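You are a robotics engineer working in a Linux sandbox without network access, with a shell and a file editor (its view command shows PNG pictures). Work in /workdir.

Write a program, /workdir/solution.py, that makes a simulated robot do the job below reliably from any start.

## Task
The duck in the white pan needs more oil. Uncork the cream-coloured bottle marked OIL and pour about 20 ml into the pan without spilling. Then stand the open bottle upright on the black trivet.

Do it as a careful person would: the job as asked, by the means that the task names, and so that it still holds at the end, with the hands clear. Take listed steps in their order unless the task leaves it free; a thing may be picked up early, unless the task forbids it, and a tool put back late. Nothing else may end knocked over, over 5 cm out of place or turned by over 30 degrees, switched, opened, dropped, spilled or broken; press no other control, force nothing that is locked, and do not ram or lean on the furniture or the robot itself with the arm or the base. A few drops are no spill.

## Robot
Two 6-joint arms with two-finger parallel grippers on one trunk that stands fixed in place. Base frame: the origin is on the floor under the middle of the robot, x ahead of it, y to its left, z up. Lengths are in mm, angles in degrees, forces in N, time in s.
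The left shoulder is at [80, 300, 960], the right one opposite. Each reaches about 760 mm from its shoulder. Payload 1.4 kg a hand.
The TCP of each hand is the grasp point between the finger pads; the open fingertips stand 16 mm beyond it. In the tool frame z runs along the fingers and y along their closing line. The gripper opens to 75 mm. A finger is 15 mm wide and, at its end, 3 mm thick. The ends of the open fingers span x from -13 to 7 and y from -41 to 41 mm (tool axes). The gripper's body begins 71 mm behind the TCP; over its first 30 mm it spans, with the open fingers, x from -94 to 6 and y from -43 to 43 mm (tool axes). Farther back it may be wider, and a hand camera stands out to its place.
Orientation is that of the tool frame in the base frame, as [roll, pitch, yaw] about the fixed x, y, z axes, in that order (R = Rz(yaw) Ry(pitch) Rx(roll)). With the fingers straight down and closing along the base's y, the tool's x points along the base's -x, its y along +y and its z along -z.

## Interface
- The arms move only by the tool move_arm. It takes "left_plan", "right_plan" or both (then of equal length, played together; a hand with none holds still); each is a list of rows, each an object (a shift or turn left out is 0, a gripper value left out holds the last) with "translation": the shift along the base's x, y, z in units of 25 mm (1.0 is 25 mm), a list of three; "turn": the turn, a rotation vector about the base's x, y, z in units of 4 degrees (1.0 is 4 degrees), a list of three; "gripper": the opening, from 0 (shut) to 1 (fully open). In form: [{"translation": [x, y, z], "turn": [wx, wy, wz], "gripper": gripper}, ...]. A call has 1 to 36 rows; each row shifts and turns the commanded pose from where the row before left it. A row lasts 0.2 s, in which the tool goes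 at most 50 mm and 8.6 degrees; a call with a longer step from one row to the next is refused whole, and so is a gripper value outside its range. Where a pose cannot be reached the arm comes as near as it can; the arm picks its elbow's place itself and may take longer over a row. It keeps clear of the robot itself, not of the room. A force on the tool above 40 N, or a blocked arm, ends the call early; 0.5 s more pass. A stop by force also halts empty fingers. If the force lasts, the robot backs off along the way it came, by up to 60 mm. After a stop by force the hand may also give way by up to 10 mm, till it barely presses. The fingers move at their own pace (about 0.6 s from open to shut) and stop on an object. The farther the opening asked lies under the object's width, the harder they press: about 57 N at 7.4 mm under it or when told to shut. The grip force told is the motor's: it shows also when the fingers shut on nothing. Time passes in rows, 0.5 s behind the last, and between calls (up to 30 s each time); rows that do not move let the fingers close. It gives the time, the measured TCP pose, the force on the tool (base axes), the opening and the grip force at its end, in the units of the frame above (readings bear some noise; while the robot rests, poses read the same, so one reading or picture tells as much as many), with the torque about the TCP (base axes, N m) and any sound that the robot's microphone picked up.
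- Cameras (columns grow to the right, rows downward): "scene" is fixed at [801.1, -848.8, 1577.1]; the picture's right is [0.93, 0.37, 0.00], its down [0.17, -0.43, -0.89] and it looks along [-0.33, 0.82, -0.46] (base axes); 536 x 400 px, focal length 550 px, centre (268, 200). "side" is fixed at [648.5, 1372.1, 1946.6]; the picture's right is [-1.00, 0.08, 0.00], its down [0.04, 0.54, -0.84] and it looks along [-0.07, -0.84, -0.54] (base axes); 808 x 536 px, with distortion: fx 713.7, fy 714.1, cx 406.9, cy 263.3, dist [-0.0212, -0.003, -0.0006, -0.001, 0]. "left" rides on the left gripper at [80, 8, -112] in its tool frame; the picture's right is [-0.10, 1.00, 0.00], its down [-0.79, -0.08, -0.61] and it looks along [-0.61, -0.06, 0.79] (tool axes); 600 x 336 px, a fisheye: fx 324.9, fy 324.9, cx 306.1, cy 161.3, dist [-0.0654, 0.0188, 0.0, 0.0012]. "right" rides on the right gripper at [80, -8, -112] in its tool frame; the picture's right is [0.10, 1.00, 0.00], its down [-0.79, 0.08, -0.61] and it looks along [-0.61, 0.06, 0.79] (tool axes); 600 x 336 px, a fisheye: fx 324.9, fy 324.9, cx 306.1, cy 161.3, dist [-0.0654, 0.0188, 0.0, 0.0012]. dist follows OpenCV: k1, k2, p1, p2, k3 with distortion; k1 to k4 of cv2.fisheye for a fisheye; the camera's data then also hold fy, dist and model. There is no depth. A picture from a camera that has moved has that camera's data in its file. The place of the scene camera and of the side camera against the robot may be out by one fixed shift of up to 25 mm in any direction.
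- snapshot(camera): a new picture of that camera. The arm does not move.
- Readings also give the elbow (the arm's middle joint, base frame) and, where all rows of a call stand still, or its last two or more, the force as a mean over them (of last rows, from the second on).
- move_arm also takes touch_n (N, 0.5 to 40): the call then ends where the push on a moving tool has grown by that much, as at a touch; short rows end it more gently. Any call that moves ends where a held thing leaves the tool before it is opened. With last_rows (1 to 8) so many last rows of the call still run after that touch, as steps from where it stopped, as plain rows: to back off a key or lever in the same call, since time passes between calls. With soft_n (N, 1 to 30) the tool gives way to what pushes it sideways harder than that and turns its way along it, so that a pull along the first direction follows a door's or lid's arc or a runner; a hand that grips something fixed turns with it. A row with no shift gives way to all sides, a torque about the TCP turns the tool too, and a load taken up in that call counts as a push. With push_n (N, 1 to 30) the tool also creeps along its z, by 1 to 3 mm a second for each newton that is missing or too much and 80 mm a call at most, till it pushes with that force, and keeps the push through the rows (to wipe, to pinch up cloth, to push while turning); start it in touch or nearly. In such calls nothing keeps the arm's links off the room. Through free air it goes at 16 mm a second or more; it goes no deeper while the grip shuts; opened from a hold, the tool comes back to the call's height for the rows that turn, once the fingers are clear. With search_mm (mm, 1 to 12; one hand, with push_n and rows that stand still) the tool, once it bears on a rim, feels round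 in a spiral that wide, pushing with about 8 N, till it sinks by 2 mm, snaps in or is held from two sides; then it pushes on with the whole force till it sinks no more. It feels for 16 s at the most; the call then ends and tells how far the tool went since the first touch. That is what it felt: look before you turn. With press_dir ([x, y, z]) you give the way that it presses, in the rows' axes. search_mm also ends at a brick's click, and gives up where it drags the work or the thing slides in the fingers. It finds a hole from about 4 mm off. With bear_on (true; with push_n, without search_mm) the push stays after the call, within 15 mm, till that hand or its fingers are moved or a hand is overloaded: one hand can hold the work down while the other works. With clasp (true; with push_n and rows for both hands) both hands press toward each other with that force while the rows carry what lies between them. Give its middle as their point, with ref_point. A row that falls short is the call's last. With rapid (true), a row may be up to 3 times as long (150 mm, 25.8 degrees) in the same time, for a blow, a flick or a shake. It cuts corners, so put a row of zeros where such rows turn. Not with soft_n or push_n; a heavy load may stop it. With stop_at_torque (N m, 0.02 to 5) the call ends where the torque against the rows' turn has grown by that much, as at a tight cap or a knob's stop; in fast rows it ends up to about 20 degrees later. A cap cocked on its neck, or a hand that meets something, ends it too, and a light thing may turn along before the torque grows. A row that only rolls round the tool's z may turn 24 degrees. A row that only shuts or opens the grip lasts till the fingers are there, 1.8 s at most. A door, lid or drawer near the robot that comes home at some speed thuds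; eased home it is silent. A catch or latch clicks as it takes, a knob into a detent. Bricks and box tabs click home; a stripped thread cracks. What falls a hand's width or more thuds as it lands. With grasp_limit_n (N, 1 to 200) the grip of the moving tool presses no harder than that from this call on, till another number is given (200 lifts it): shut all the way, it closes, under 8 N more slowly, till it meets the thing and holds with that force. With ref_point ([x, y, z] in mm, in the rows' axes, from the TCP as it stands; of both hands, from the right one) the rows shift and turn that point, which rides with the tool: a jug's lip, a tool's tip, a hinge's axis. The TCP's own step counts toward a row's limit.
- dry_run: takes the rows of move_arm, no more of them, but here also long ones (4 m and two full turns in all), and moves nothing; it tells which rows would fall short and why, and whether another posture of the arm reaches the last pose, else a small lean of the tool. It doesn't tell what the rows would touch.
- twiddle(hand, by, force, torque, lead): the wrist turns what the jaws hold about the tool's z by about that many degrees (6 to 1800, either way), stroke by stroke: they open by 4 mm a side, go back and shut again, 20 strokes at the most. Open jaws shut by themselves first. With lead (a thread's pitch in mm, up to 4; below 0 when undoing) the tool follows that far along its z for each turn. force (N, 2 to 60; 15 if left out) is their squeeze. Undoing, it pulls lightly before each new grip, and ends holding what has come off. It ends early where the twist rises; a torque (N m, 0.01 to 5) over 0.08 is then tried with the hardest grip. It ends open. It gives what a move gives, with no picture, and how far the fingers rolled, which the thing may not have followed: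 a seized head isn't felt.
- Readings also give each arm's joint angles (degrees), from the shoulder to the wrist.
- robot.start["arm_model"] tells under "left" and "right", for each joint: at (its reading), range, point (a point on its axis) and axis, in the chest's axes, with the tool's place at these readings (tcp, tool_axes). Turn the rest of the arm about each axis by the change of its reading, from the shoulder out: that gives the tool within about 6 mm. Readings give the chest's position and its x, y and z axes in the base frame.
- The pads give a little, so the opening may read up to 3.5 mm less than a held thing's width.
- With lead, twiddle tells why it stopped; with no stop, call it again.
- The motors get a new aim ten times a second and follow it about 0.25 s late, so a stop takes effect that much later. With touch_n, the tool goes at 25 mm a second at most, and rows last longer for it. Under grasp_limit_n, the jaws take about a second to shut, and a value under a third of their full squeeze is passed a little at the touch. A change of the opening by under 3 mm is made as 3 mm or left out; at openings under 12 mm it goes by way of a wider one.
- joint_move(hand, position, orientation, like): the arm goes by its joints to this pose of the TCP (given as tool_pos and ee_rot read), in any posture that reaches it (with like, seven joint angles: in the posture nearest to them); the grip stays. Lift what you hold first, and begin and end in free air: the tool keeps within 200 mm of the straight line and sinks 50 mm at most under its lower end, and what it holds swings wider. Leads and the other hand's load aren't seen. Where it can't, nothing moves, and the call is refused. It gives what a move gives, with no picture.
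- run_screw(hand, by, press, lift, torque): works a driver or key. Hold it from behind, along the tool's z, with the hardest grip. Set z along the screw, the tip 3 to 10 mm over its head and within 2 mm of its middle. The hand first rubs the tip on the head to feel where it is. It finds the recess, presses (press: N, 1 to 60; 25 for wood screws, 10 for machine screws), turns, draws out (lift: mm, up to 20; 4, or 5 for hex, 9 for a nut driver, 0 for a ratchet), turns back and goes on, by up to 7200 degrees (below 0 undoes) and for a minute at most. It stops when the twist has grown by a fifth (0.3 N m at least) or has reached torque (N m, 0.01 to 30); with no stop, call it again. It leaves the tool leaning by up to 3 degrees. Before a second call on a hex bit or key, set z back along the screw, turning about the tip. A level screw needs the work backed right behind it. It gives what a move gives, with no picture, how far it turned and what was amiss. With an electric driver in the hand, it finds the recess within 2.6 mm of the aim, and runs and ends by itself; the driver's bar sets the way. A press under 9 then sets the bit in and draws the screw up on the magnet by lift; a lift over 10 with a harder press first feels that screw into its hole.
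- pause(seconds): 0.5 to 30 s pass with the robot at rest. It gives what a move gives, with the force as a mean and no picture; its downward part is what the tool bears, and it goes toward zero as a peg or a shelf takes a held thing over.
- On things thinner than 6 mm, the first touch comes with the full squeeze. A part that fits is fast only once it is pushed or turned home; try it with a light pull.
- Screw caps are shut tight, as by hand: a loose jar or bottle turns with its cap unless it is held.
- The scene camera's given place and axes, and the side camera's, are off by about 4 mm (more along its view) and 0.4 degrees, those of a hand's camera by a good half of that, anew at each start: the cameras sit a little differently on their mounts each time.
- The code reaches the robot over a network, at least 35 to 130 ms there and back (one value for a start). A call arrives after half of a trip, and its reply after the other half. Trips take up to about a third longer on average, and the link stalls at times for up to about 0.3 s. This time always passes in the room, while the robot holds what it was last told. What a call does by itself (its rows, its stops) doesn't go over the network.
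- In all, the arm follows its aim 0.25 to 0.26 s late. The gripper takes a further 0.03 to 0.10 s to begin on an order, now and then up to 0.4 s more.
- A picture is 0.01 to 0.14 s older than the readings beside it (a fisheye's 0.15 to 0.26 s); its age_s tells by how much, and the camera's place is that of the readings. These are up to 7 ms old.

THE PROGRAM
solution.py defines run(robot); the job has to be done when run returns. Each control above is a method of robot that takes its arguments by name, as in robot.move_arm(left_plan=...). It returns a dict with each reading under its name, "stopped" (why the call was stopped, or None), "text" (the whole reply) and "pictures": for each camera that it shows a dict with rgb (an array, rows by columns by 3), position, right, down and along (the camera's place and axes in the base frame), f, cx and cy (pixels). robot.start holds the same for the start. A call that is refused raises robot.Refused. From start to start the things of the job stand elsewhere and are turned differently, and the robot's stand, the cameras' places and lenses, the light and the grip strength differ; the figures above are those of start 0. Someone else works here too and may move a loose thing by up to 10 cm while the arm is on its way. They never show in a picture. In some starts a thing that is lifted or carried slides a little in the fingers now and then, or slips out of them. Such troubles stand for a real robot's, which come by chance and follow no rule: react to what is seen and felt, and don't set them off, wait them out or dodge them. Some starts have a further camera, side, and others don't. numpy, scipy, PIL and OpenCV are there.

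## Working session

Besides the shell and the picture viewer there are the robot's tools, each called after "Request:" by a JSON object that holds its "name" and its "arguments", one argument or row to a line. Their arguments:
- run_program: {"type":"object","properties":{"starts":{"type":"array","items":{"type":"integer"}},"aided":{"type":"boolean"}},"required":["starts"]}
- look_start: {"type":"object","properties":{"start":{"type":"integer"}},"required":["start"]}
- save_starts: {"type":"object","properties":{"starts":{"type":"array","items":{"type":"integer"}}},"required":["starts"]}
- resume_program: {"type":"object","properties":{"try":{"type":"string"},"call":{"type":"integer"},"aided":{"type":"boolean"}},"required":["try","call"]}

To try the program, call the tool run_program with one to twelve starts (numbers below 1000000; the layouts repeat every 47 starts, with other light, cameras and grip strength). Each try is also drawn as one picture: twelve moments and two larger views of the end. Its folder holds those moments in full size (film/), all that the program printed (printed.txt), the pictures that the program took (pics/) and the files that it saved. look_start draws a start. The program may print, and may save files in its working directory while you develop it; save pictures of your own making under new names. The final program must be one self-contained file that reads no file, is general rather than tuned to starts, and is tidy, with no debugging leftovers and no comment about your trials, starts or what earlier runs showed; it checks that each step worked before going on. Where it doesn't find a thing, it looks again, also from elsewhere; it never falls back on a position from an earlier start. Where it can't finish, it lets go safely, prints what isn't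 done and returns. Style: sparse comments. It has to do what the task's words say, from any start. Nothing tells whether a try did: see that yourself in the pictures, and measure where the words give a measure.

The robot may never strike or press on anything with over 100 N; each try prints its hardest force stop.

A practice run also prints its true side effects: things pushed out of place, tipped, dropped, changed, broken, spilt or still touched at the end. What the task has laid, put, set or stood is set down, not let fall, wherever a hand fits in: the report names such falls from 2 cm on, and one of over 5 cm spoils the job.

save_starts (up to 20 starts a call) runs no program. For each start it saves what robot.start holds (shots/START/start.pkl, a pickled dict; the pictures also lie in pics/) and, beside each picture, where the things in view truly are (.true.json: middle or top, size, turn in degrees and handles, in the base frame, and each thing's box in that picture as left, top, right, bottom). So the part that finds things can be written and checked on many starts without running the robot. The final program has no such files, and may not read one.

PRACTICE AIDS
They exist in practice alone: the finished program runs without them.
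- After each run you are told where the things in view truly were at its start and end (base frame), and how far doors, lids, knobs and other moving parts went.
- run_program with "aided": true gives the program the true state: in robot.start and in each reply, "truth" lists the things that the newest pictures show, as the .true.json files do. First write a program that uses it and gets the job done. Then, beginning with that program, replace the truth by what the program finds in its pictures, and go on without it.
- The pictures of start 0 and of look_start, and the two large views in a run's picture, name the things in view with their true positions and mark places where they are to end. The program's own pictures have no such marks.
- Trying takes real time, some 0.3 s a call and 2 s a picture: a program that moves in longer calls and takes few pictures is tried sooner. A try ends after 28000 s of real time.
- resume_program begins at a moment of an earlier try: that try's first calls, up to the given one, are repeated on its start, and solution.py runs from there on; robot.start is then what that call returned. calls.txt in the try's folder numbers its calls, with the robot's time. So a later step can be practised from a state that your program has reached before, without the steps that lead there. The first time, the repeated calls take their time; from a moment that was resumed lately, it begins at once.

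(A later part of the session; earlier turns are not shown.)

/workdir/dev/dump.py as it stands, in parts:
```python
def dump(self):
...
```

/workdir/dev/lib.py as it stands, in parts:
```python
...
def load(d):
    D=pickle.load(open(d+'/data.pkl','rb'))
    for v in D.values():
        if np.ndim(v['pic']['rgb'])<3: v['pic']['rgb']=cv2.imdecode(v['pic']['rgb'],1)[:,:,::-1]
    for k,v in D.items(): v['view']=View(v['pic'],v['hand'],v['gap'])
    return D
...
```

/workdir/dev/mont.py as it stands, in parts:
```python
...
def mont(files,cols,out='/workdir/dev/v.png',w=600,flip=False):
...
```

```bash
cd /workdir && cat dev/t71.py dev/mkprobe.py dev/probe.py dev/p_pull.py dev/dump.py dev/nopour.py dev/trace.py dev/t74.py dev/sum.sh; ls -d /workdir/*/ ; ls /workdir/tries | tail -40
```

```text
from lib import *
def scene_view(d):
    f=sorted(glob.glob(d+'/pics/*_scene.json'))[0]
    j=json.load(open(f)); j['rgb']=cv2.imread(f[:-4]+'png')[:,:,::-1]
    return View(j)
def topdown(d,which,half=190,k=1.0,z=918):
    view=scene_view(d); P=find_pan(view)[1]; out=[]
    for w in which:
        im=cv2.imread(sorted(glob.glob(d+'/film/*.png'))[w]); off=(im.shape[1]-view.rgb.shape[1])//2
        s=np.arange(half,-half,-1/k); px=view.project(plane(s,s,z)+P*[1,1,0])+[off,0]
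        out.append(cv2.remap(im,px.astype(np.float32),None,cv2.INTER_CUBIC))
    return out
if __name__=='__main__':
    ims=[]
    for d in sorted(sum([glob.glob('/workdir/runs/'+g) for g in sys.argv[1:]],[])):
        a,b=topdown(d,(0,-1)); cv2.putText(b,os.path.basename(d),(3,18),0,0.6,(0,255,0),2); ims+=[a,b]
    mont(ims,6,w=320)
import sys; sys.path.insert(0,'/workdir/dev')
from lib import *
start,body=sys.argv[1],open(sys.argv[2]).read()
S=pickle.load(open('/workdir/shots/%s/start.pkl'%start,'rb'))
def pose(h): return np.array(S[h+'_tool_pos']),Rotation.from_euler('xyz',S[h+'_ee_rot'],degrees=True).as_matrix()
M={h:mount_error(View(S['pictures'][h],pose(h),S[h+'_finger_gap'])).round(2).tolist() for h in ('left','right')}
print(M)
src=''.join(open(f).read() for f in sorted(glob.glob('/workdir/parts/*.py')))
src+='''
np.set_printoptions(precision=1,suppress=True,linewidth=200)
def _init(self,robot):
    self.robot,self.reading=robot,robot.start
    self.chain={h:Chain(%r,h) for h in ("left","right")}; self.mount={h:np.array(m) for h,m in %r.items()}
Arms.__init__=_init
def resumed(robot):
    robot.start.setdefault("pictures",{}); job=Job(robot); job.cameras=["scene","side"]; return job
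'''%({'arm_model':json.loads(json.dumps(S['arm_model'],default=lambda a:a.tolist())),'chest position':list(S['chest position'])},M)
open('/workdir/solution.py','w').write(src+body+'\n'.join(sys.argv[3:])+'\n')
def run(robot):
    print(robot.start["text"][:900])
    for c in ("left", "right"):
        x = robot.snapshot(camera=c)
        print(c, [(t["name"], t.get("centre"), t.get("tilt")) for t in x.get("truth") or [] if t["name"] in ("cork stopper", "oil bottle")])
def run(robot):
    job=resumed(robot); arms=job.arms
    job.held=inverse(hold(*GRIP,90))
    def where():
        v=arms.look('left'); g=compose(v.hand,inverse(hold(*PINCH,90)))
        s,b=measure_close(v,CORKED,g); b=fit(CORKED,b,v,[10,10,10,3,3,3],(2,1.5,1,1,1))
        print('%.2f TCP'%s,compose(inverse((b[0],b[1]@rotation(90*UP))),v.hand)[0]); return b
    b=where()
    if FIX:
        arms.go(0.5,True,left=compose(b,hold(*PINCH,90))); b=where()
    job.cork=compose(inverse(arms.pose('left')),b); print('gap',arms.grip('left',0))
    _play=arms.play
    def play(paths,marks,**k):
        try: _play(paths,marks,**k)
        finally: print(int(max(marks)),arms.gap('left'),arms.reading['stopped'] or '',end=' | ')
    arms.play=play
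    print(job.pull()); arms.wait(1); print('gap',arms.gap('left'))

def dump(self):
    arms=self.arms
    self.secure(18)
    self.pan=np.array([560.0,-150,963]); self.rim=self.pan+(self.stance[0][2]-COUNTER_Z)*UP
    spot=np.array([-28.0,-8,50])
    arms.go(0.8,right=self.over_pan(0,spot+20*UP))
    arms.follow({"right": lambda s: self.over_pan(85*s,spot)},0.6,2)
    for _ in range(8):
        with suppress(Stopped): self.roll(5)
        arms.wait(1)
    arms.wait(8)
    print('dumped at',self.tilt())
    top=self.tilt()
    arms.follow({"right": lambda s: self.over_pan(top*(1-s),spot)},1,0)
    arms.wait(2)
Job.stand_on_trivet=dump
Job.pour=lambda self: None


# ---- development only
import pickle, functools
np.set_printoptions(precision=1,suppress=True,linewidth=220)
CMD={}; DATA={}; STATE={'t':0,'truth':[]}
def LOG(*a):
    with open('log.txt','a') as f: print('%6.1f'%STATE['t'],*a,file=f)
def thing(T,name):
    L=[t for t in T or [] if t['name']==name and 'centre' in t]
    return L[0] if L else None
def brief(x):
    if isinstance(x,View): return 'view%d'%x.n
    if isinstance(x,tuple) and len(x)==2 and getattr(x[1],'shape',0)==(3,3): return '<%s z%s h%.0f>'%(x[0],(x[1][:,2]*57.3)[:2],bearing(x[1][:,0]))
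    if isinstance(x,(tuple,list)): return '('+' '.join(brief(y) for y in x[:4])+')'
    if isinstance(x,(float,np.floating)): return '%.3f'%x
    if callable(x): return ''
    return str(x) if np.size(x)<7 else '..'
class Spy:
    def __init__(s,r): s.r=r; s.start=r.start; s.Refused=r.Refused; CMD.update({h:np.array(r.start[h+'_tool_pos']) for h in ('left','right')})
    def __getattr__(s,k):
        def f(**kw):
            x=getattr(s.r,k)(**kw); STATE['t']=x.get('t',STATE['t']); STATE['last']=x
            if x.get('truth'): STATE['truth']=x['truth']
            if k=='move_arm':
                for h in ('left','right'):
                    if x['stopped']: CMD[h]=None
                    if CMD.get(h) is not None: CMD[h]=CMD[h]+25*np.sum([r.get('translation',[0,0,0]) for r in kw.get(h+'_plan',[{}])],0)
            if k!='snapshot':
                extra=[l for l in x['text'].split('\n') if l and not l.startswith(('t:','left_','right_','chest','left joints','right joints','stops so far'))]
                if extra or x['stopped']: LOG('   !',x['stopped'],extra)
            return x
        return f
_look=Arms.look
def look(self,camera):
    v=_look(self,camera); v.n=len(DATA); x=STATE['last']
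    DATA[v.n]=dict(pic=x['pictures'][camera],hand=v.hand,gap=v.gap,truth=x.get('truth'),camera=camera,t=STATE['t'],calls=[])
    return v
Arms.look=look
def wrap_vision(name):
    f=globals()[name]
    def g(view,*a,**k):
        r=f(view,*a,**k); DATA[view.n]['calls'].append((name,[x for x in a if not isinstance(x,list) or len(x)>2],r))
        tr=thing(DATA[view.n]['truth'],{'find_trivet':'trivet','find_pan':'shallow casserole pan'}.get(name,'oil bottle'))
        LOG('  see',name,view.n,DATA[view.n]['camera'],brief(r),'' if not tr or name=='clutter' else 'true %s %s %s'%(tr['centre'],tr['yaw'],tr['tilt']))
        return r
    globals()[name]=g
for n in ('search_bottle','measure_corked','measure_close','measure_open','measure_held','find_trivet','find_pan','clutter','measure_rim'): wrap_vision(n)
_play=Arms.play
def play(self,paths,marks,**k):
    try: _play(self,paths,marks,**k)
    finally:
        for h in paths:
            p,R=self.pose(h); LOG('    ',h,'%d/%.0f'%(len(marks)-1,max(marks)),p,'head %.0f pitch %.1f'%(bearing(R[:,2]),-np.degrees(np.arcsin(R[2,2]))),'gap',self.gap(h),'F',self.reading[h+'_contact_force'],'q',self.joints(h).round(),'' if CMD.get(h) is None else (CMD[h]-p).round())
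Arms.play=play
def wrap_job(cls,name):
    f=getattr(cls,name)
    def g(self,*a,**k):
        LOG('>',name,*map(brief,a)); r=f(self,*a,**k); LOG('<',name,brief(r)); return r
    setattr(cls,name,g)
for n,f in list(vars(Job).items()):
    if callable(f) and not isinstance(f,staticmethod) and n not in ('__init__','vantage','ease','bottle','tilt','over','upright','holding','over_pan','watch','roll'): wrap_job(Job,n)
for n in ('grip','lower'): wrap_job(Arms,n)
_flicker=flicker
def flicker(views,bottle):
    r=_flicker(views,bottle); tr=thing(DATA[views[-1].n]['truth'],'oil bottle')
    LOG('  flicker',views[0].n,'t','','tilt %.1f'%lean(bottle[1][:,2]),[int(round(x)) for x in r],'' if not tr else 'true %s %s read %s'%(tr['centre'],tr['tilt'],bottle[0]+76*bottle[1][:,2]))
    for v in views: DATA[v.n]['pic']=dict(DATA[v.n]['pic'],rgb=cv2.imencode('.png',np.asarray(DATA[v.n]['pic']['rgb'])[:,:,2::-1])[1]); DATA[v.n]['bottle']=bottle; DATA[v.n]['first']=views[0].n
    return r
_yellowing=yellowing
def yellowing(a,b,rim):
    r=_yellowing(a,b,rim); LOG('  yellowing',a.n,b.n,'%.3f'%r); DATA[b.n]['rim']=rim; return r
_run=run
def run(robot):
    try: _run(Spy(robot))
    finally: pickle.dump(DATA,open('data.pkl','wb'))
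from lib import *
import re
def pic(f):
    j=json.load(open(f[:-3]+'json')); j['rgb']=cv2.imread(f)[:,:,::-1]; return j
# pinch pose reached (as believed) against the aim, in the traced runs
rows=[]
for d in sorted(glob.glob('/workdir/runs/05[0-7]*')):
    if not os.path.exists(d+'/log.txt'): continue
    L=open(d+'/log.txt').read().split('\n')
    for i,l in enumerate(L):
        if '> grip left 0' in l:
            j=max(k for k in range(i) if 'see measure_close' in L[k]); n=int(re.search(r'measure_close (\d+)',L[j]).group(1))
            mv=[x for x in L[j:i] if re.search(r'\s+left \d+/',x)]
            p=np.array([float(x) for x in re.search(r'\[(.*?)\]',mv[-1]).group(1).split()])
            D=pickle.load(open(d+'/data.pkl','rb')); b=[c for c in D[n]['calls'] if c[0]=='measure_close'][0][2][1]
            r=(p-b[0])@b[1]; z=D[n]['hand'][1][:,2]@b[1]; f=unit(z*[1,1,0])
            deeper=re.findall(r'> pinch (\d+)','\n'.join(L[:i]))[-1]
            rest='\n'.join(L[i:]); out=re.search(r'< pull (\w+)',rest); seg=rest[:out.start()] if out else ''
            force=re.findall(r'left \d+/(\d+)',seg); gaps=re.findall(r'left \d+/\d+ .*?gap ([\d.]+)',seg)
            rows.append((os.path.basename(d),int(deeper),len(mv),-r@f,r[2],r@np.cross(UP,f),out and out.group(1),force[-1:] ,gaps[:1],gaps[-2:]))
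for r in rows:
    if r[6]!='True' or abs(r[4]-169)>3 or abs(r[3]-5.5)>3: print('%s deeper %d moves %d back %.1f height %.1f side %.1f'%r[:6],*r[6:])
A=np.array([r[3:6] for r in rows if r[1]==0]); print(len(rows),A.mean(0),A.std(0),np.bincount([r[2] for r in rows]))
print('---')
from collections import Counter
print(Counter((int(r[7][0]),r[6]) for r in rows if r[7]).most_common())
for r in rows:
    if r[6]=='True' and abs(float(r[8][0])-float(r[9][-1]))>0.25: print('%s deeper %d moves %d back %.1f height %.1f side %.1f'%r[:6],*r[6:])
#!/bin/bash
for d in /workdir/runs/$1; do
python - $d <<'PY'
import sys,re,os
L=open(sys.argv[1]+'/log.txt').read().split('\n')
out=[]
pull=[re.search(r'left \d+/(\d+)',l).group(1) for l in L if re.search(r'left 1\d/[1-9]\d',l)]
held=[re.search(r'\((\S+) <\[(.*?)\] z\[(.*?)\]',l).groups() for l in L if 'see measure_held' in l]
low=[ '%s:%s'%(m.group(1),m.group(2)) for l in L for m in [re.search(r'see (measure_\w+) \d+ \w+ \((0\.[0-4]\d)',l)] if m]
print(os.path.basename(sys.argv[1]),'grasps',sum('> grasp' in l for l in L),'pinches',sum('> pinch' in l for l in L),'pull',pull[-1:] ,'held',[' '.join('%.0f'%float(x) for x in h[1].split()) for h in held],'low',low)
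for l in L:
    if '!' in l and l.count('heard: pop')==0: print('     ',l[:220])
PY
done
/workdir/dev/
/workdir/parts/
/workdir/pics/
/workdir/runs/
/workdir/shots/
/workdir/start0/ls: cannot access '/workdir/tries': No such file or directory
```

```bash
cd /workdir/dev && python t71.py '059*' && ls -la v.png
```

```text
-rw-r--r-- 1 agent agent 3675062 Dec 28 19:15 v.png
```

View /workdir/dev/v.png

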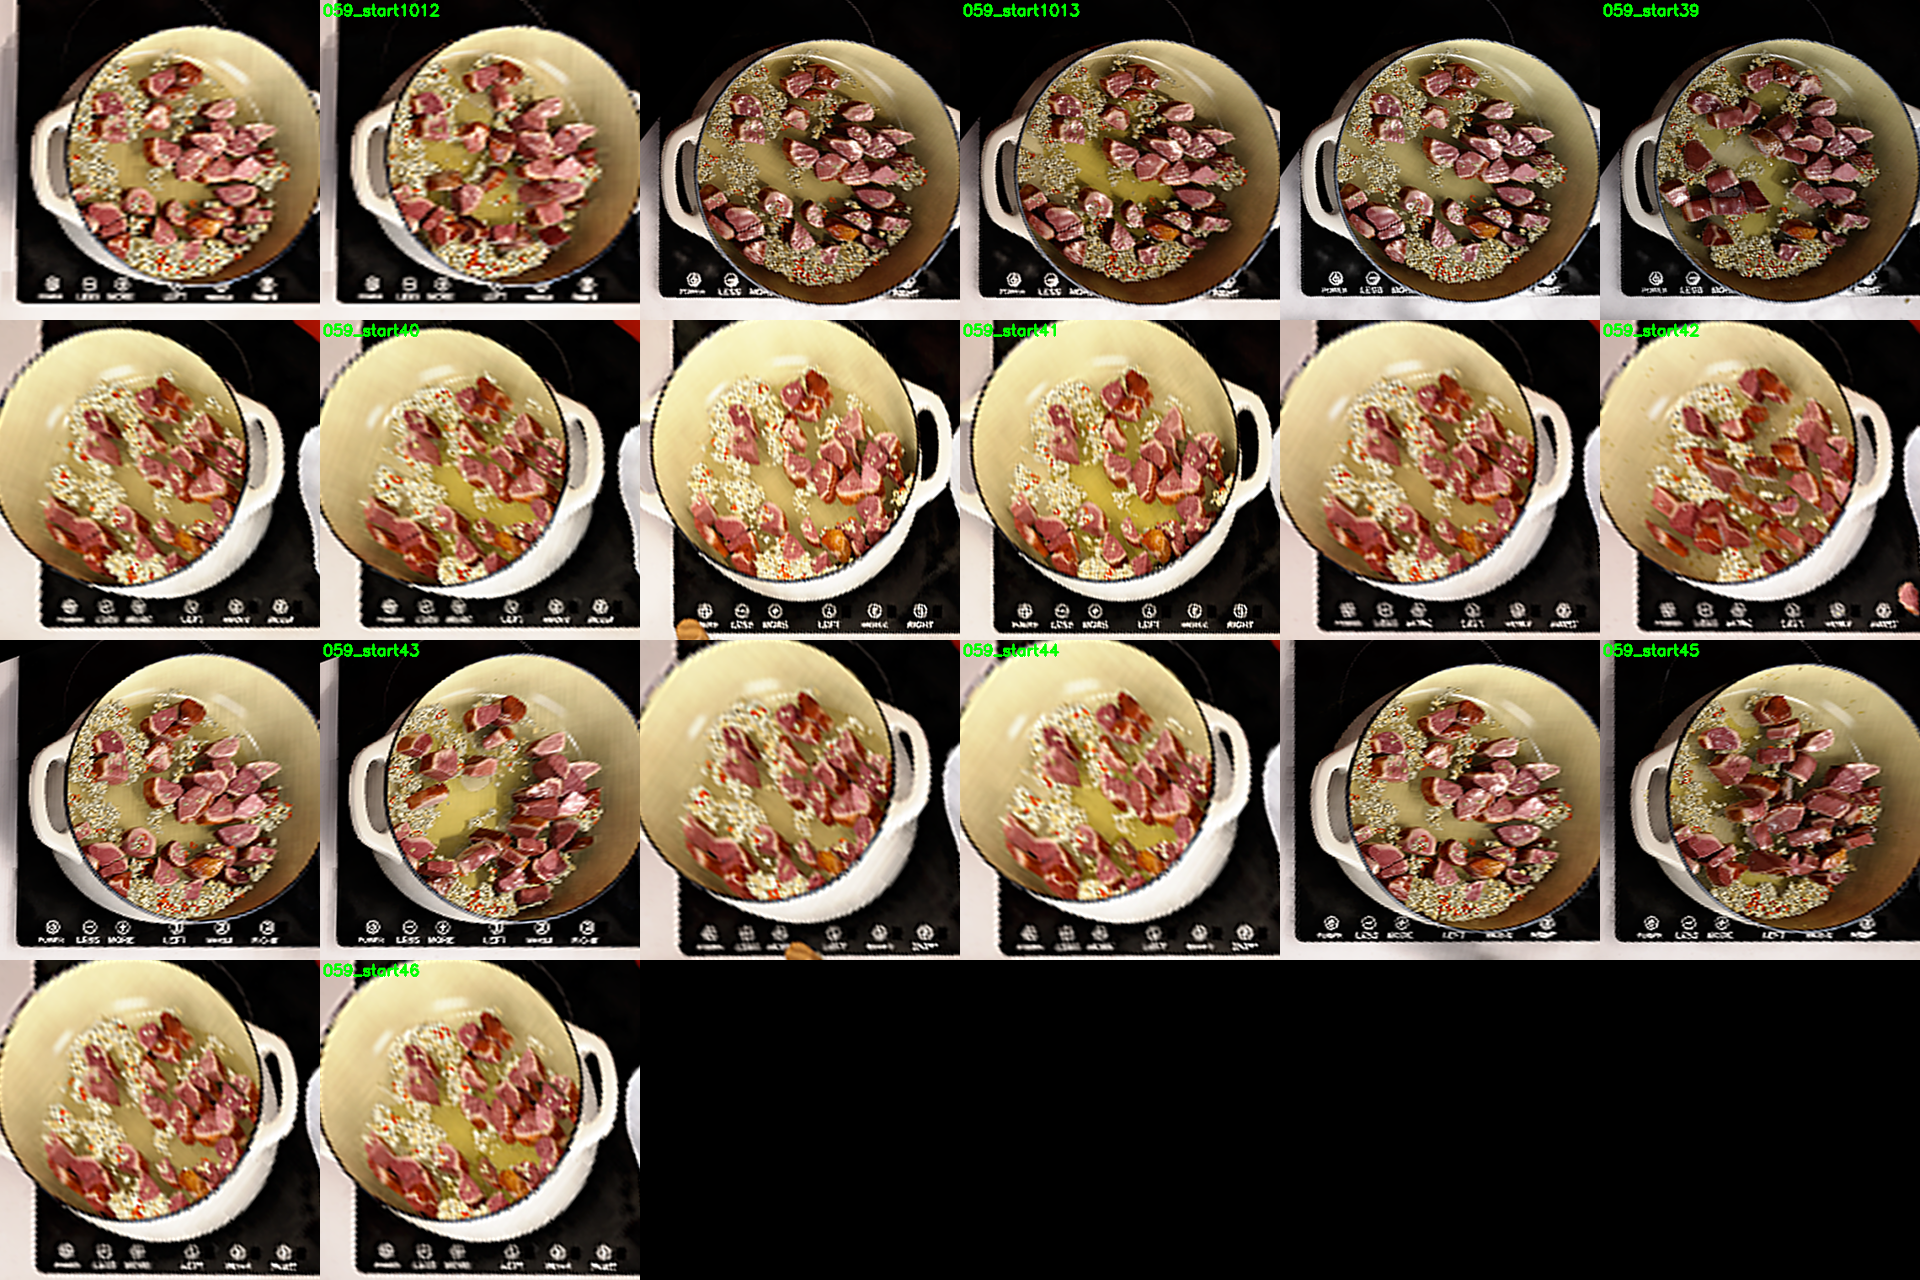

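```bash
cd /workdir/runs && ls -d 059* 058* && cat 059_start40/calls.txt | awk '{print}' | cut -c1-110 | tail -130 | grep -v snapshot
```

```text
058_start1000
058_start1001
058_start1002
058_start1003
058_start1004
058_start1005
058_start1006
058_start1007
058_start1008
058_start1009
058_start1010
058_start1011
059_start1012
059_start1013
059_start39
059_start40
059_start41
059_start42
059_start43
059_start44
059_start45
059_start46
116 113.0 s move_arm
122 114.8 s move_arm
128 116.7 s move_arm
134 118.5 s move_arm
140 120.3 s move_arm
146 122.3 s move_arm
152 124.1 s move_arm
158 125.9 s move_arm
164 127.7 s move_arm
170 129.6 s move_arm
176 131.4 s move_arm
182 133.2 s move_arm
188 135.0 s move_arm
194 136.9 s move_arm
200 138.7 s move_arm
206 140.5 s move_arm
212 142.3 s move_arm
218 144.2 s move_arm
224 146.2 s pause
225 149.8 s move_arm
228 153.3 s move_arm
230 155.3 s move_arm
231 156.5 s move_arm
233 157.8 s move_arm
234 158.6 s move_arm
235 159.4 s move_arm
236 160.2 s move_arm
237 161.0 s move_arm
239 162.2 s move_arm
240 163.8 s move_arm
241 165.2 s move_arm
242 166.8 s move_arm
243 168.2 s move_arm
```

```bash
cd /workdir/runs/059_start42 && ls . film | head -60; cat printed.txt | head -40; grep -v snapshot calls.txt | tail -32 | tr '\n' ';'; cat /workdir/dev/lib.py | head -60
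```

```text
.:
calls.txt
film
film.png
pics
printed.txt
solution.py

film:
00_0s.png
01_13s.png
02_24s.png
03_42s.png
04_62s.png
05_73s.png
06_82s.png
07_93s.png
08_112s.png
09_131s.png
10_146s.png
11_164s.png
165 116.5 s move_arm;171 118.0 s move_arm;177 119.6 s move_arm;183 121.2 s move_arm;189 122.8 s move_arm;195 124.3 s move_arm;201 125.9 s move_arm;207 127.4 s move_arm;213 129.0 s move_arm;219 130.6 s move_arm;225 132.2 s move_arm;231 133.7 s move_arm;237 135.3 s move_arm;243 136.9 s move_arm;249 138.4 s move_arm;255 140.1 s move_arm;261 141.9 s pause;262 145.7 s move_arm;265 148.9 s move_arm;267 150.9 s move_arm;268 152.0 s move_arm;270 153.2 s move_arm;271 154.0 s move_arm;272 154.8 s move_arm;273 155.6 s move_arm;274 156.4 s move_arm;275 157.1 s move_arm;277 158.4 s move_arm;278 159.5 s move_arm;279 160.9 s move_arm;280 162.4 s move_arm;281 163.9 s move_arm;import sys,pickle,glob,time,json,os
sys.path.insert(0,'/workdir/dev')
exec(open('/workdir/parts/1_geo.py').read()); exec(open('/workdir/parts/2_vision.py').read())
from mont import mont
np.set_printoptions(precision=1,suppress=True,linewidth=200)
def thing(T,name):
    L=[t for t in T or [] if t['name']==name and 'centre' in t]
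    return L[0] if L else None
def draw(view,shapes,pose,label='',size=300,col=(0,255,0),flip=True,tall=2):
    px=outline(shapes,pose,view)[1] if pose else []
    if len(px)==0: px=view.middle[None]
    c=(px.min(0)+px.max(0))/2; h=max(np.ptp(px,axis=0).max()*0.6,20); k=size*tall/(2*h)
    M=np.array([[k,0,size/2-k*c[0]],[0,k,size*tall/2-k*c[1]]])
    im=cv2.warpAffine(view.rgb[:,:,::-1].astype(np.uint8),M,(size,int(tall*size)),flags=cv2.INTER_CUBIC)
    for p in px@M[:,:2].T+M[:,2]: cv2.circle(im,tuple(int(round(x)) for x in p),1,col,-1)
    if flip and view.hand is not None: im=im[::-1,::-1].copy()
    for i,l in enumerate(label.split('\n')): cv2.putText(im,l,(3,16+18*i),0,0.5,(255,0,255),2)
    return im
def load(d):
    D=pickle.load(open(d+'/data.pkl','rb'))
    for v in D.values():
        if np.ndim(v['pic']['rgb'])<3: v['pic']['rgb']=cv2.imdecode(v['pic']['rgb'],1)[:,:,::-1]
    for k,v in D.items(): v['view']=View(v['pic'],v['hand'],v['gap'])
    return D
def calls(pattern,name):
    for d in sorted(glob.glob('/workdir/runs/'+pattern)):
        if not os.path.exists(d+'/data.pkl'): continue
        for k,v in load(d).items():
            for c in v.get('calls',[]):
                if c[0]==name: yield os.path.basename(d).replace('start','s')+':%s'%k,v,c[1],c[2]
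```

```bash
cd /workdir/dev && python - <<'E'
from lib import *
d='/workdir/runs/059_start42/film/'
ims=[cv2.imread(d+f) for f in ('09_131s.png','10_146s.png','11_164s.png')]
print(ims[0].shape)
ims.append(cv2.imread(sorted(glob.glob('/workdir/runs/059_start42/pics/*_right.png'))[-8]))
mont(ims,2,w=950)
E
```

```text
(400, 640, 3)
```

View /workdir/dev/v.png

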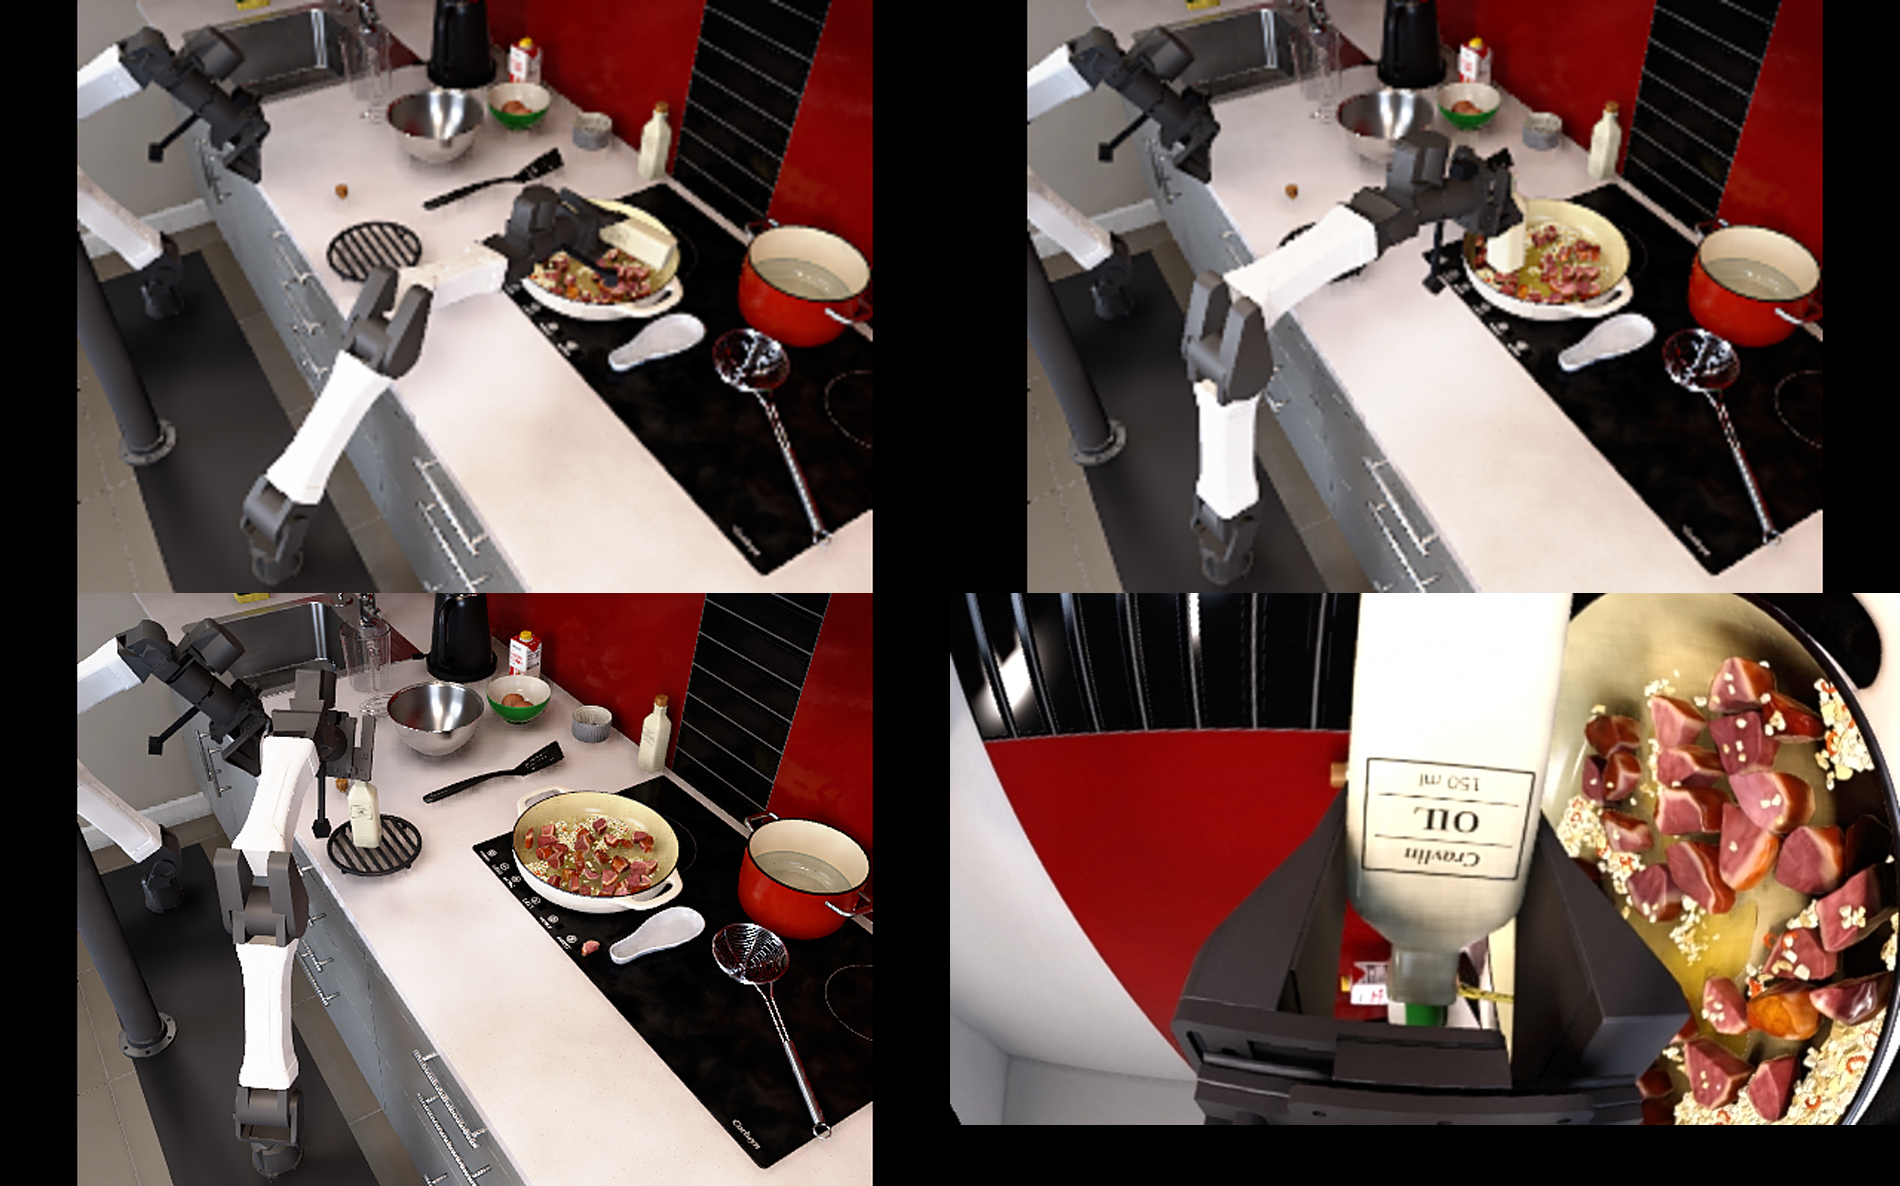

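```bash
cd /workdir/dev && ls watch | head; for f in t68.py t69.py t70.py t72.py t73.py exp.py exp.sh exp2.py; do echo "== $f"; head -30 $f | cut -c1-220; done; cat /workdir/shots/0/pics/*scene*.true.json 2>/dev/null | python -c "
import json,sys
for t in json.load(sys.stdin): print(str(t)[:260])" | head -60
```

```text
033_s1.pkl
033_s13.pkl
033_s14.pkl
033_s3.pkl
033_s8.pkl
034_s15.pkl
034_s7.pkl
035_s15.pkl
035_s16.pkl
035_s17.pkl
== t68.py
from lib import *
from multiprocessing import Pool
S=pickle.load(open('held2.pkl','rb'))
h=lambda p:inverse(p)[0][2]
def one(s):
    view=View(dict(s['pic'],rgb=cv2.imdecode(s['pic']['rgb'],1)[:,:,::-1]),s['hand'],s['gap'])
    r=measure_held(view,s['guess'])
    jump=None
    if s['res'][0]>0.5 and 92<h(s['res'][1])<104:
        g=compose(s['res'][1],(16*UP,np.eye(3))); q=measure_held(view,g); jump=(q[0],h(q[1])-h(s['res'][1]))
    return r,jump
if __name__=='__main__':
    with Pool(2) as p: R=p.map(one,S)
    for s,(r,j) in zip(S,R):
        if abs(h(r[1])-h(s['res'][1]))>3 or h(r[1])-h(s['guess'])>9: print(s['name'],'guess %.0f old %.0f (%.2f) new %.0f (%.2f)'%(h(s['guess']),h(s['res'][1]),s['res'][0],h(r[1]),r[0]))
    J=np.array([j for r,j in R if j]); print(len(J),'made-up 16 mm slides: found',np.mean((np.abs(J[:,1])<3)&(J[:,0]>0.35)))
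== t69.py
from lib import *
ims=[]
for d in ('057_start336','057_start333','057_start330','057_start364'):
    D=load('/workdir/runs/'+d)
    k=[k for k,v in D.items() if any(c[0]=='measure_rim' for c in v['calls'])][-1]
    v=D[k]; c=[c for c in v['calls'] if c[0]=='measure_rim'][0]; view=v['view']
    im=view.rgb[:,:,::-1].astype(np.uint8).copy()
    sp=np.array([level(a) for a in range(0,360,3)])
    for mid,col in ((c[1][0],(255,0,0)),(c[2][1],(0,255,0))):
        P=mid+151.5*sp
        for p in view.project(P[view.sees(P)]): cv2.circle(im,tuple(int(round(x)) for x in p),1,col,-1)
    im=np.rot90(im,1).copy(); cv2.putText(im,'%s %.2f'%(d[-3:],c[2][0]),(3,18),0,0.6,(255,0,255),2); ims.append(im); print(d,c[1][0],c[2])
cv2.imwrite('v.png',np.hstack(ims))
== t70.py
from lib import *
old={}; exec(open('parts_v7/1_geo.py').read(),old); exec(open('parts_v7/2_vision.py').read(),old)
S=pickle.load(open('held2.pkl','rb'))[::60]
for s in S:
    pic=dict(s['pic'],rgb=cv2.imdecode(s['pic']['rgb'],1)[:,:,::-1])
    a,b=View(pic,s['hand'],s['gap']),old['View'](pic,s['hand'],s['gap'])
    r,q=measure_held(a,s['guess']),old['measure_held'](b,s['guess'])
    print('%.3f %.3f'%(r[0],q[0]),np.abs(r[1][0]-q[1][0]).max().round(2),mount_error(a)-old['mount_error'](b))
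== t72.py
from lib import *
import re
from t71 import topdown
for p,s in sorted(pickle.load(open('ducks.pkl','rb')),key=lambda x:x[0][0]): print(p[:3].round(),end=' ')
print()
for d in sorted(glob.glob('/workdir/runs/0[45]*')):
    if not os.path.exists(d+'/log.txt'): continue
    L=open(d+'/log.txt').read()
    fl=re.findall(r'([\d.]+)\s+flicker.*tilt ([\d.]+) .*true \[(.*?)\] (\d+)',L)
    pan=re.findall(r'see find_pan.*true \[(.*?)\]',L)
    if not fl or not pan or 'def dump' in open(d+'/solution.py').read(): continue
    pan=np.array(eval(pan[0]))*[1,1,0]
    D=pickle.load(open(d+'/data.pkl','rb')); v=[v for v in D.values() if 'bottle' in v][-1]
    ax=v['bottle'][1][:,2]; t=np.radians(float(fl[-1][3])); ax=unit(ax*[1,1,0])*np.sin(t)+UP*np.cos(t)
    lip=np.array(eval(fl[-1][2]))+76*ax-pan
    a,b=[cv2.GaussianBlur(x.astype(np.float32),(0,0),2) for x in topdown(d,(0,-1),half=110)]
    f=lambda x:(np.log(x[...,2]+10)-np.log(x[...,1]+10)); ch=np.mean(np.abs(f(a)-f(b)-np.median(f(a)-f(b)))>0.15)
    print(os.path.basename(d),'pan',pan[:2],'lip',lip.round(),'gap',v['gap'],'tilt',fl[-1][3],'changed %.3f'%ch,'***' if ch>0.03 else '')
== t73.py
from lib import *
def pic(f):
    j=json.load(open(f[:-3]+'json')); j['rgb']=cv2.imread(f)[:,:,::-1]; return j
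def pose(p,r): return np.array(p),Rotation.from_euler('xyz',r,degrees=True).as_matrix()
print(open('../runs/061_start44/pics/106_left.json').read()[:500])
def hand_of(j):
    cam=Rotation.from_matrix(np.array([j['right'],j['down'],j['along']]).T).as_matrix()
    return cam
for f,hand,gap in (('../runs/062_start44/pics/094_left.png',pose([407.4,-68.1,1150.9],[126.4,58.0,49.5]),75),('../runs/061_start44/pics/106_left.png',pose([408.0,-67.6,1154.8],[128.0,57.3,51.0]),24.6)):
    j=pic(f)
    if gap==75: m=mount_error(View(j,hand,gap)); print('mount',m)
    j['position']=np.array(j['position'])+hand[1]@m; v=View(j,hand,gap)
    for yaw in (0,90):
        g=compose(hand,inverse(hold(*PINCH,yaw)))
        s,b=measure_close(v,CORKED,g); b=fit(CORKED,b,v,[10,10,10,3,3,3],(2,1.5,1,1,1))
        rel=compose(inverse((b[0],b[1]@rotation(yaw*UP))),hand)
        print(yaw,'%.2f'%s,'%.2f'%support(CORKED,b,v),'TCP in bottle frame',rel[0],'pitch %.1f'%np.degrees(np.arcsin(-rel[1][2,2])),'tip',rel[0]+16*rel[1][:,2])
== exp.py
import numpy as np, cv2
from scipy.spatial.transform import Rotation as Ro
np.set_printoptions(precision=1,suppress=True)
def run(robot):
    S={}
    def look(c='right'):
        x=robot.snapshot(camera=c)
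        for t in x.get('truth') or []:
            if 'centre' in t and 'duck' not in t['name']: S[t['name']]=t
        return x
    def axes(): return Ro.from_euler('xyz',S['x']['right_ee_rot'],degrees=True).as_matrix()
    def move(shift=(0,0,0),turn=(0,0,0),n=2):
        row={'translation':(np.array(shift)/25/n).tolist(),'turn':(np.array(turn)/4/n).tolist()}
        S['x']=x=robot.move_arm(right_plan=[row]*n+[{'translation':[0,0,0]}])
        if x['stopped']: print(x['stopped'])
    def roll(a): move(turn=-a*axes()[:,2],n=max(1,int(abs(a)/5)+1))
    def lip():
        look(); R=axes(); u=R@[-0.97,0,-0.243]
        return np.array(S['oil bottle']['centre'])+76*u-[770,-160,0], np.degrees(np.arccos(u[2]))
    S['x']=robot.pause(seconds=0.5); roll(8)
    for i in range(3):
        p,t=lip(); e=np.array(TARGET)-p
        if np.linalg.norm(e)<5: break
        move(e,n=5)
    for a in (90,91.4): roll(a-lip()[1])
    robot.pause(seconds=2)
    roll(94.8-lip()[1]); roll(94.8-lip()[1]); print('lip',lip(),S['oil bottle']['tilt'])
    robot.pause(seconds=5)
    roll(-30); move((0,0,50),n=3); roll(-60); move((-230,-120,30),n=12)
    t0=S['x']['t']; ims=[]
== exp.sh
#!/bin/bash
cd /workdir; (cat dev/exp.py; echo "TARGET=($1,$2,${3:-1025})") > solution.py
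== exp2.py

_fp=Job.find_pan
def _find_pan2(self):
    global BARE_SPOT
    _fp(self)
    BARE_SPOT=np.array([-12.0,88,37]) if self.pan[1]<-85 and self.pan[0]<795 else np.array([-92.0,22,37])
    LOG('spot',BARE_SPOT)
Job.find_pan=_find_pan2
time_s
things
```

```bash
cd /workdir/runs && ls | awk -F_ '{print $1}' | uniq -c | tr '\n' ' '; ls /workdir/shots | tr '\n' ' '
```

```text
      1 003       1 004       1 005       1 006       1 007       1 008       1 009       1 010       1 011       1 012       6 013       3 014       2 015       1 016       1 017       1 018       1 019       1 020       6 021       1 022       4 023       6 024       1 025       1 026       1 027       1 028       1 029       2 030       4 031       4 032       6 033       2 034       4 035       4 036       1 037       1 038       1 039       1 040       4 041       4 042       1 043       1 044       1 045       6 046       8 047       6 048       1 049      12 050      12 051      10 052      12 053       8 054       8 055      12 056      12 057      12 058      10 059       1 060       1 061       1 062       1 064       1 065 0 1 10 11 12 13 14 15 16 17 18 19 2 20 21 22 23 24 25 26 27 28 29 3 30 31 32 33 34 35 36 37 38 39 4 44 5 6 7 8 9 
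```

```bash
cd /workdir && cat > solution.py <<'E'
import numpy as np, time, pickle
def run(robot):
    rec=[]
    for i in range(45):
        x=robot.snapshot(camera="scene")
        rec.append((x.get("t"),x.get("truth"),x["text"]))
        time.sleep(0.15 if i<30 else 0.7)
    pickle.dump(rec,open("rec.pkl","wb"))
    print(rec[0][2][:300]); print([t["name"] for t in rec[0][1]])
E
```

```text
(no output)
```

Request:
{"name": "resume_program", "arguments": {
  "try": "059_start42",
  "call": 262,
  "aided": true
}}

```text
start 42: the program ran to its end; ended at 162 s after 45 calls; force stops 0; side effects: oil is still touched; picture: runs/066_start42/film.png
truly, at the start (base frame, mm): oil bottle middle [477.0, -104.0, 976.0], turned -32.0 degrees; shallow casserole pan middle [770.0, -60.0, 934.0], turned -90.0 degrees; trivet top [440.0, 187.0, 918.0], turned 89.0 degrees; trivet middle [440.0, 187.0, 909.0], turned 89.0 degrees; hob power key middle [624.0, 60.0, 905.0], slid to -0.0 (shut 0.0, open 2.0); cork stopper middle [477.0, -104.0, 1055.0], turned -32.0 degrees; top drawer unit drawer middle [640.0, 400.0, 777.0], slid to 0.0 (shut 0.0, open 635.0); slotted turner middle [758.0, 267.0, 916.0], turned -2.0 degrees; steel mixing bowl middle [715.0, 450.0, 950.0], turned -90.0 degrees
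truly, at the end (base frame, mm): oil bottle middle [589.0, -176.0, 1168.0], turned -83.0 degrees; shallow casserole pan middle [770.0, -60.0, 934.0], turned -90.0 degrees; trivet top [440.0, 187.0, 918.0], turned 89.0 degrees; duck piece middle [635.0, -237.0, 913.0], turned -106.0 degrees; right zone key middle [624.0, -200.0, 905.0], slid to -0.0 (shut 0.0, open 2.0); middle zone key middle [624.0, -145.0, 905.0], slid to -0.0 (shut 0.0, open 2.0); trivet middle [440.0, 187.0, 909.0], turned 89.0 degrees; duck piece middle [706.0, -149.0, 926.0], turned -132.0 degrees; duck piece middle [666.0, -84.0, 924.0], turned 171.0 degrees; duck piece middle [690.0, -96.0, 923.0], turned 151.0 degrees; duck piece middle [718.0, -170.0, 921.0], turned -80.0 degrees; duck piece middle [725.0, -144.0, 928.0], turned -122.0 degrees; duck piece middle [714.0, -113.0, 926.0], turned -58.0 degrees; duck piece middle [683.0, -54.0, 929.0], turned 90.0 degrees; duck piece middle [719.0, -88.0, 923.0], turned -179.0 degrees; cork stopper middle [463.0, 394.0, 913.0], turned 99.0 degrees
truly, parts that move: hob power key slides from 0 (shut) to 2 (open) mm: -0 at the start, -0 to -0 on the way, -0 at the end; top drawer unit drawer slides from 0 (shut) to 635 (open) mm: 0 at the start, 0 to 0 on the way, 0 at the end; middle zone key slides from 0 (shut) to 2 (open) mm: -0 at the start, -0 to -0 on the way, -0 at the end; right zone key slides from 0 (shut) to 2 (open) mm: -0 at the start, -0 to -0 on the way, -0 at the end; left zone key slides from 0 (shut) to 2 (open) mm: -0 at the start, -0 to -0 on the way, -0 at the end; plus key slides from 0 (shut) to 2 (open) mm: -0 at the start, -0 to -0 on the way, -0 at the end; minus key slides from 0 (shut) to 2 (open) mm: -0 at the start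, -0 to -0 on the way, -0 at the end
taken
['oil bottle', 'shallow casserole pan', 'trivet', 'duck piece', 'right zone key', 'middle zone key', 'trivet', 'duck piece', 'duck piece', 'duck piece', 'left zone key', 'duck piece', 'duck piece', 'duck piece', 'duck piece', 'duck piece']
```

```bash
cd /workdir && ls runs | tail -3 && ls runs/066_start42 && python - <<'E'
import pickle,numpy as np
R=pickle.load(open('runs/066_start42/rec.pkl','rb'))
for i,(t,T,_) in enumerate(R):
    if i<32 or i%4==0: print(i,t,[tuple(int(x) for x in d['centre']) for d in T if d['name']=='duck piece'][:7])
E
```

```text
064_start44
065_start44
066_start42
calls.txt
film
film.png
pics
printed.txt
rec.pkl
solution.py
0 None [(680, -140, 921), (704, -158, 924), (667, -86, 922), (689, -105, 924), (703, -119, 920), (720, -168, 921), (692, -73, 921)]
1 None [(680, -140, 921), (704, -158, 924), (668, -86, 922), (689, -104, 924), (703, -119, 920), (720, -168, 921), (698, -70, 922)]
2 None [(680, -140, 921), (704, -158, 924), (669, -85, 923), (687, -104, 925), (703, -119, 920), (720, -168, 921), (729, -147, 922)]
3 None [(680, -140, 921), (688, -102, 928), (704, -158, 924), (666, -88, 924), (703, -119, 920), (720, -168, 921), (729, -147, 922)]
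4 None [(680, -140, 921), (704, -158, 924), (686, -105, 927), (667, -85, 923), (704, -119, 920), (720, -168, 921), (729, -147, 922)]
5 None [(680, -140, 921), (704, -158, 924), (688, -101, 926), (668, -85, 923), (704, -119, 920), (720, -168, 921), (729, -147, 922)]
6 None [(680, -140, 921), (704, -158, 924), (668, -84, 923), (689, -99, 925), (705, -119, 920), (720, -168, 921), (729, -147, 922)]
7 None [(680, -140, 921), (704, -158, 924), (668, -84, 923), (689, -98, 924), (705, -120, 920), (720, -168, 921), (729, -147, 922)]
8 None [(680, -140, 921), (704, -158, 924), (669, -83, 925), (688, -107, 925), (705, -120, 920), (720, -168, 921), (729, -147, 922)]
9 None [(680, -140, 921), (704, -158, 924), (686, -109, 925), (668, -85, 922), (705, -119, 920), (720, -168, 921), (729, -147, 922)]
10 None [(680, -140, 921), (683, -112, 927), (704, -158, 924), (671, -84, 923), (705, -119, 920), (720, -168, 921), (729, -147, 922)]
11 None [(680, -140, 921), (681, -112, 925), (704, -158, 924), (672, -84, 924), (705, -119, 920), (720, -168, 921), (729, -147, 922)]
12 None [(681, -141, 921), (704, -158, 924), (684, -108, 924), (672, -81, 924), (705, -119, 920), (720, -168, 921), (729, -147, 923)]
13 None [(681, -141, 921), (704, -158, 924), (690, -109, 923), (674, -82, 924), (705, -119, 920), (720, -168, 921), (729, -147, 922)]
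14 None [(681, -141, 921), (704, -158, 924), (691, -108, 923), (675, -80, 924), (705, -119, 920), (720, -168, 921), (729, -148, 922)]
15 None [(681, -141, 921), (704, -158, 924), (693, -105, 923), (676, -80, 923), (705, -120, 920), (720, -168, 921), (729, -148, 922)]
16 None [(682, -141, 921), (704, -158, 924), (693, -107, 924), (675, -80, 924), (707, -120, 921), (720, -168, 921), (729, -147, 922)]
17 None [(682, -141, 921), (704, -158, 924), (693, -108, 922), (674, -81, 923), (708, -120, 921), (720, -168, 921), (729, -148, 923)]
18 None [(683, -140, 921), (704, -158, 924), (694, -106, 924), (674, -81, 923), (708, -119, 921), (719, -168, 921), (729, -149, 922)]
19 None [(684, -140, 921), (704, -158, 924), (675, -81, 923), (697, -106, 923), (719, -169, 921), (709, -118, 921), (729, -149, 922)]
20 None [(686, -138, 922), (704, -158, 924), (674, -81, 923), (698, -105, 922), (719, -169, 921), (711, -117, 921), (729, -149, 922)]
21 None [(686, -137, 921), (704, -158, 924), (673, -83, 923), (695, -105, 923), (719, -169, 921), (713, -115, 922), (729, -149, 922)]
22 None [(686, -139, 921), (704, -158, 924), (674, -83, 923), (698, -107, 923), (719, -169, 921), (714, -116, 922), (729, -149, 922)]
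23 None [(685, -139, 921), (704, -158, 924), (673, -84, 923), (700, -108, 922), (719, -169, 921), (716, -116, 921), (729, -149, 924)]
24 None [(684, -140, 921), (704, -158, 924), (674, -88, 922), (699, -107, 923), (719, -169, 921), (716, -116, 922), (729, -147, 922)]
25 None [(685, -140, 921), (704, -158, 924), (674, -93, 923), (701, -106, 922), (719, -169, 921), (717, -116, 922), (729, -148, 923)]
26 None [(685, -140, 921), (704, -158, 924), (673, -92, 923), (697, -109, 922), (719, -169, 921), (718, -116, 922), (730, -151, 922)]
27 None [(685, -140, 920), (674, -89, 927), (704, -158, 924), (702, -106, 923), (719, -169, 921), (718, -115, 922), (731, -151, 922)]
28 None [(685, -140, 920), (704, -158, 924), (669, -88, 923), (698, -108, 922), (719, -170, 921), (717, -115, 922), (730, -152, 925)]
29 None [(686, -140, 920), (704, -158, 924), (669, -86, 923), (699, -108, 923), (719, -170, 921), (717, -115, 922), (729, -149, 923)]
30 None [(687, -140, 920), (704, -158, 924), (672, -82, 923), (700, -107, 923), (719, -170, 921), (718, -116, 922), (728, -149, 922)]
31 None [(685, -134, 920), (704, -158, 924), (672, -87, 926), (719, -170, 921), (705, -107, 922), (720, -116, 922), (729, -151, 925)]
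32 None [(704, -158, 924), (689, -127, 921), (676, -89, 922), (719, -170, 921), (706, -103, 923), (726, -116, 928), (727, -143, 925)]
36 None [(677, -109, 1169), (699, -147, 925), (684, -112, 921), (678, -79, 924), (719, -170, 921), (705, -89, 923), (721, -121, 923)]
40 None [(688, -136, 925), (635, -237, 913), (666, -85, 924), (687, -96, 927), (686, -67, 929), (718, -170, 921), (725, -145, 928)]
44 None [(635, -237, 913), (706, -149, 926), (666, -84, 924), (689, -96, 924), (718, -170, 921), (725, -144, 928), (715, -114, 927)]
```

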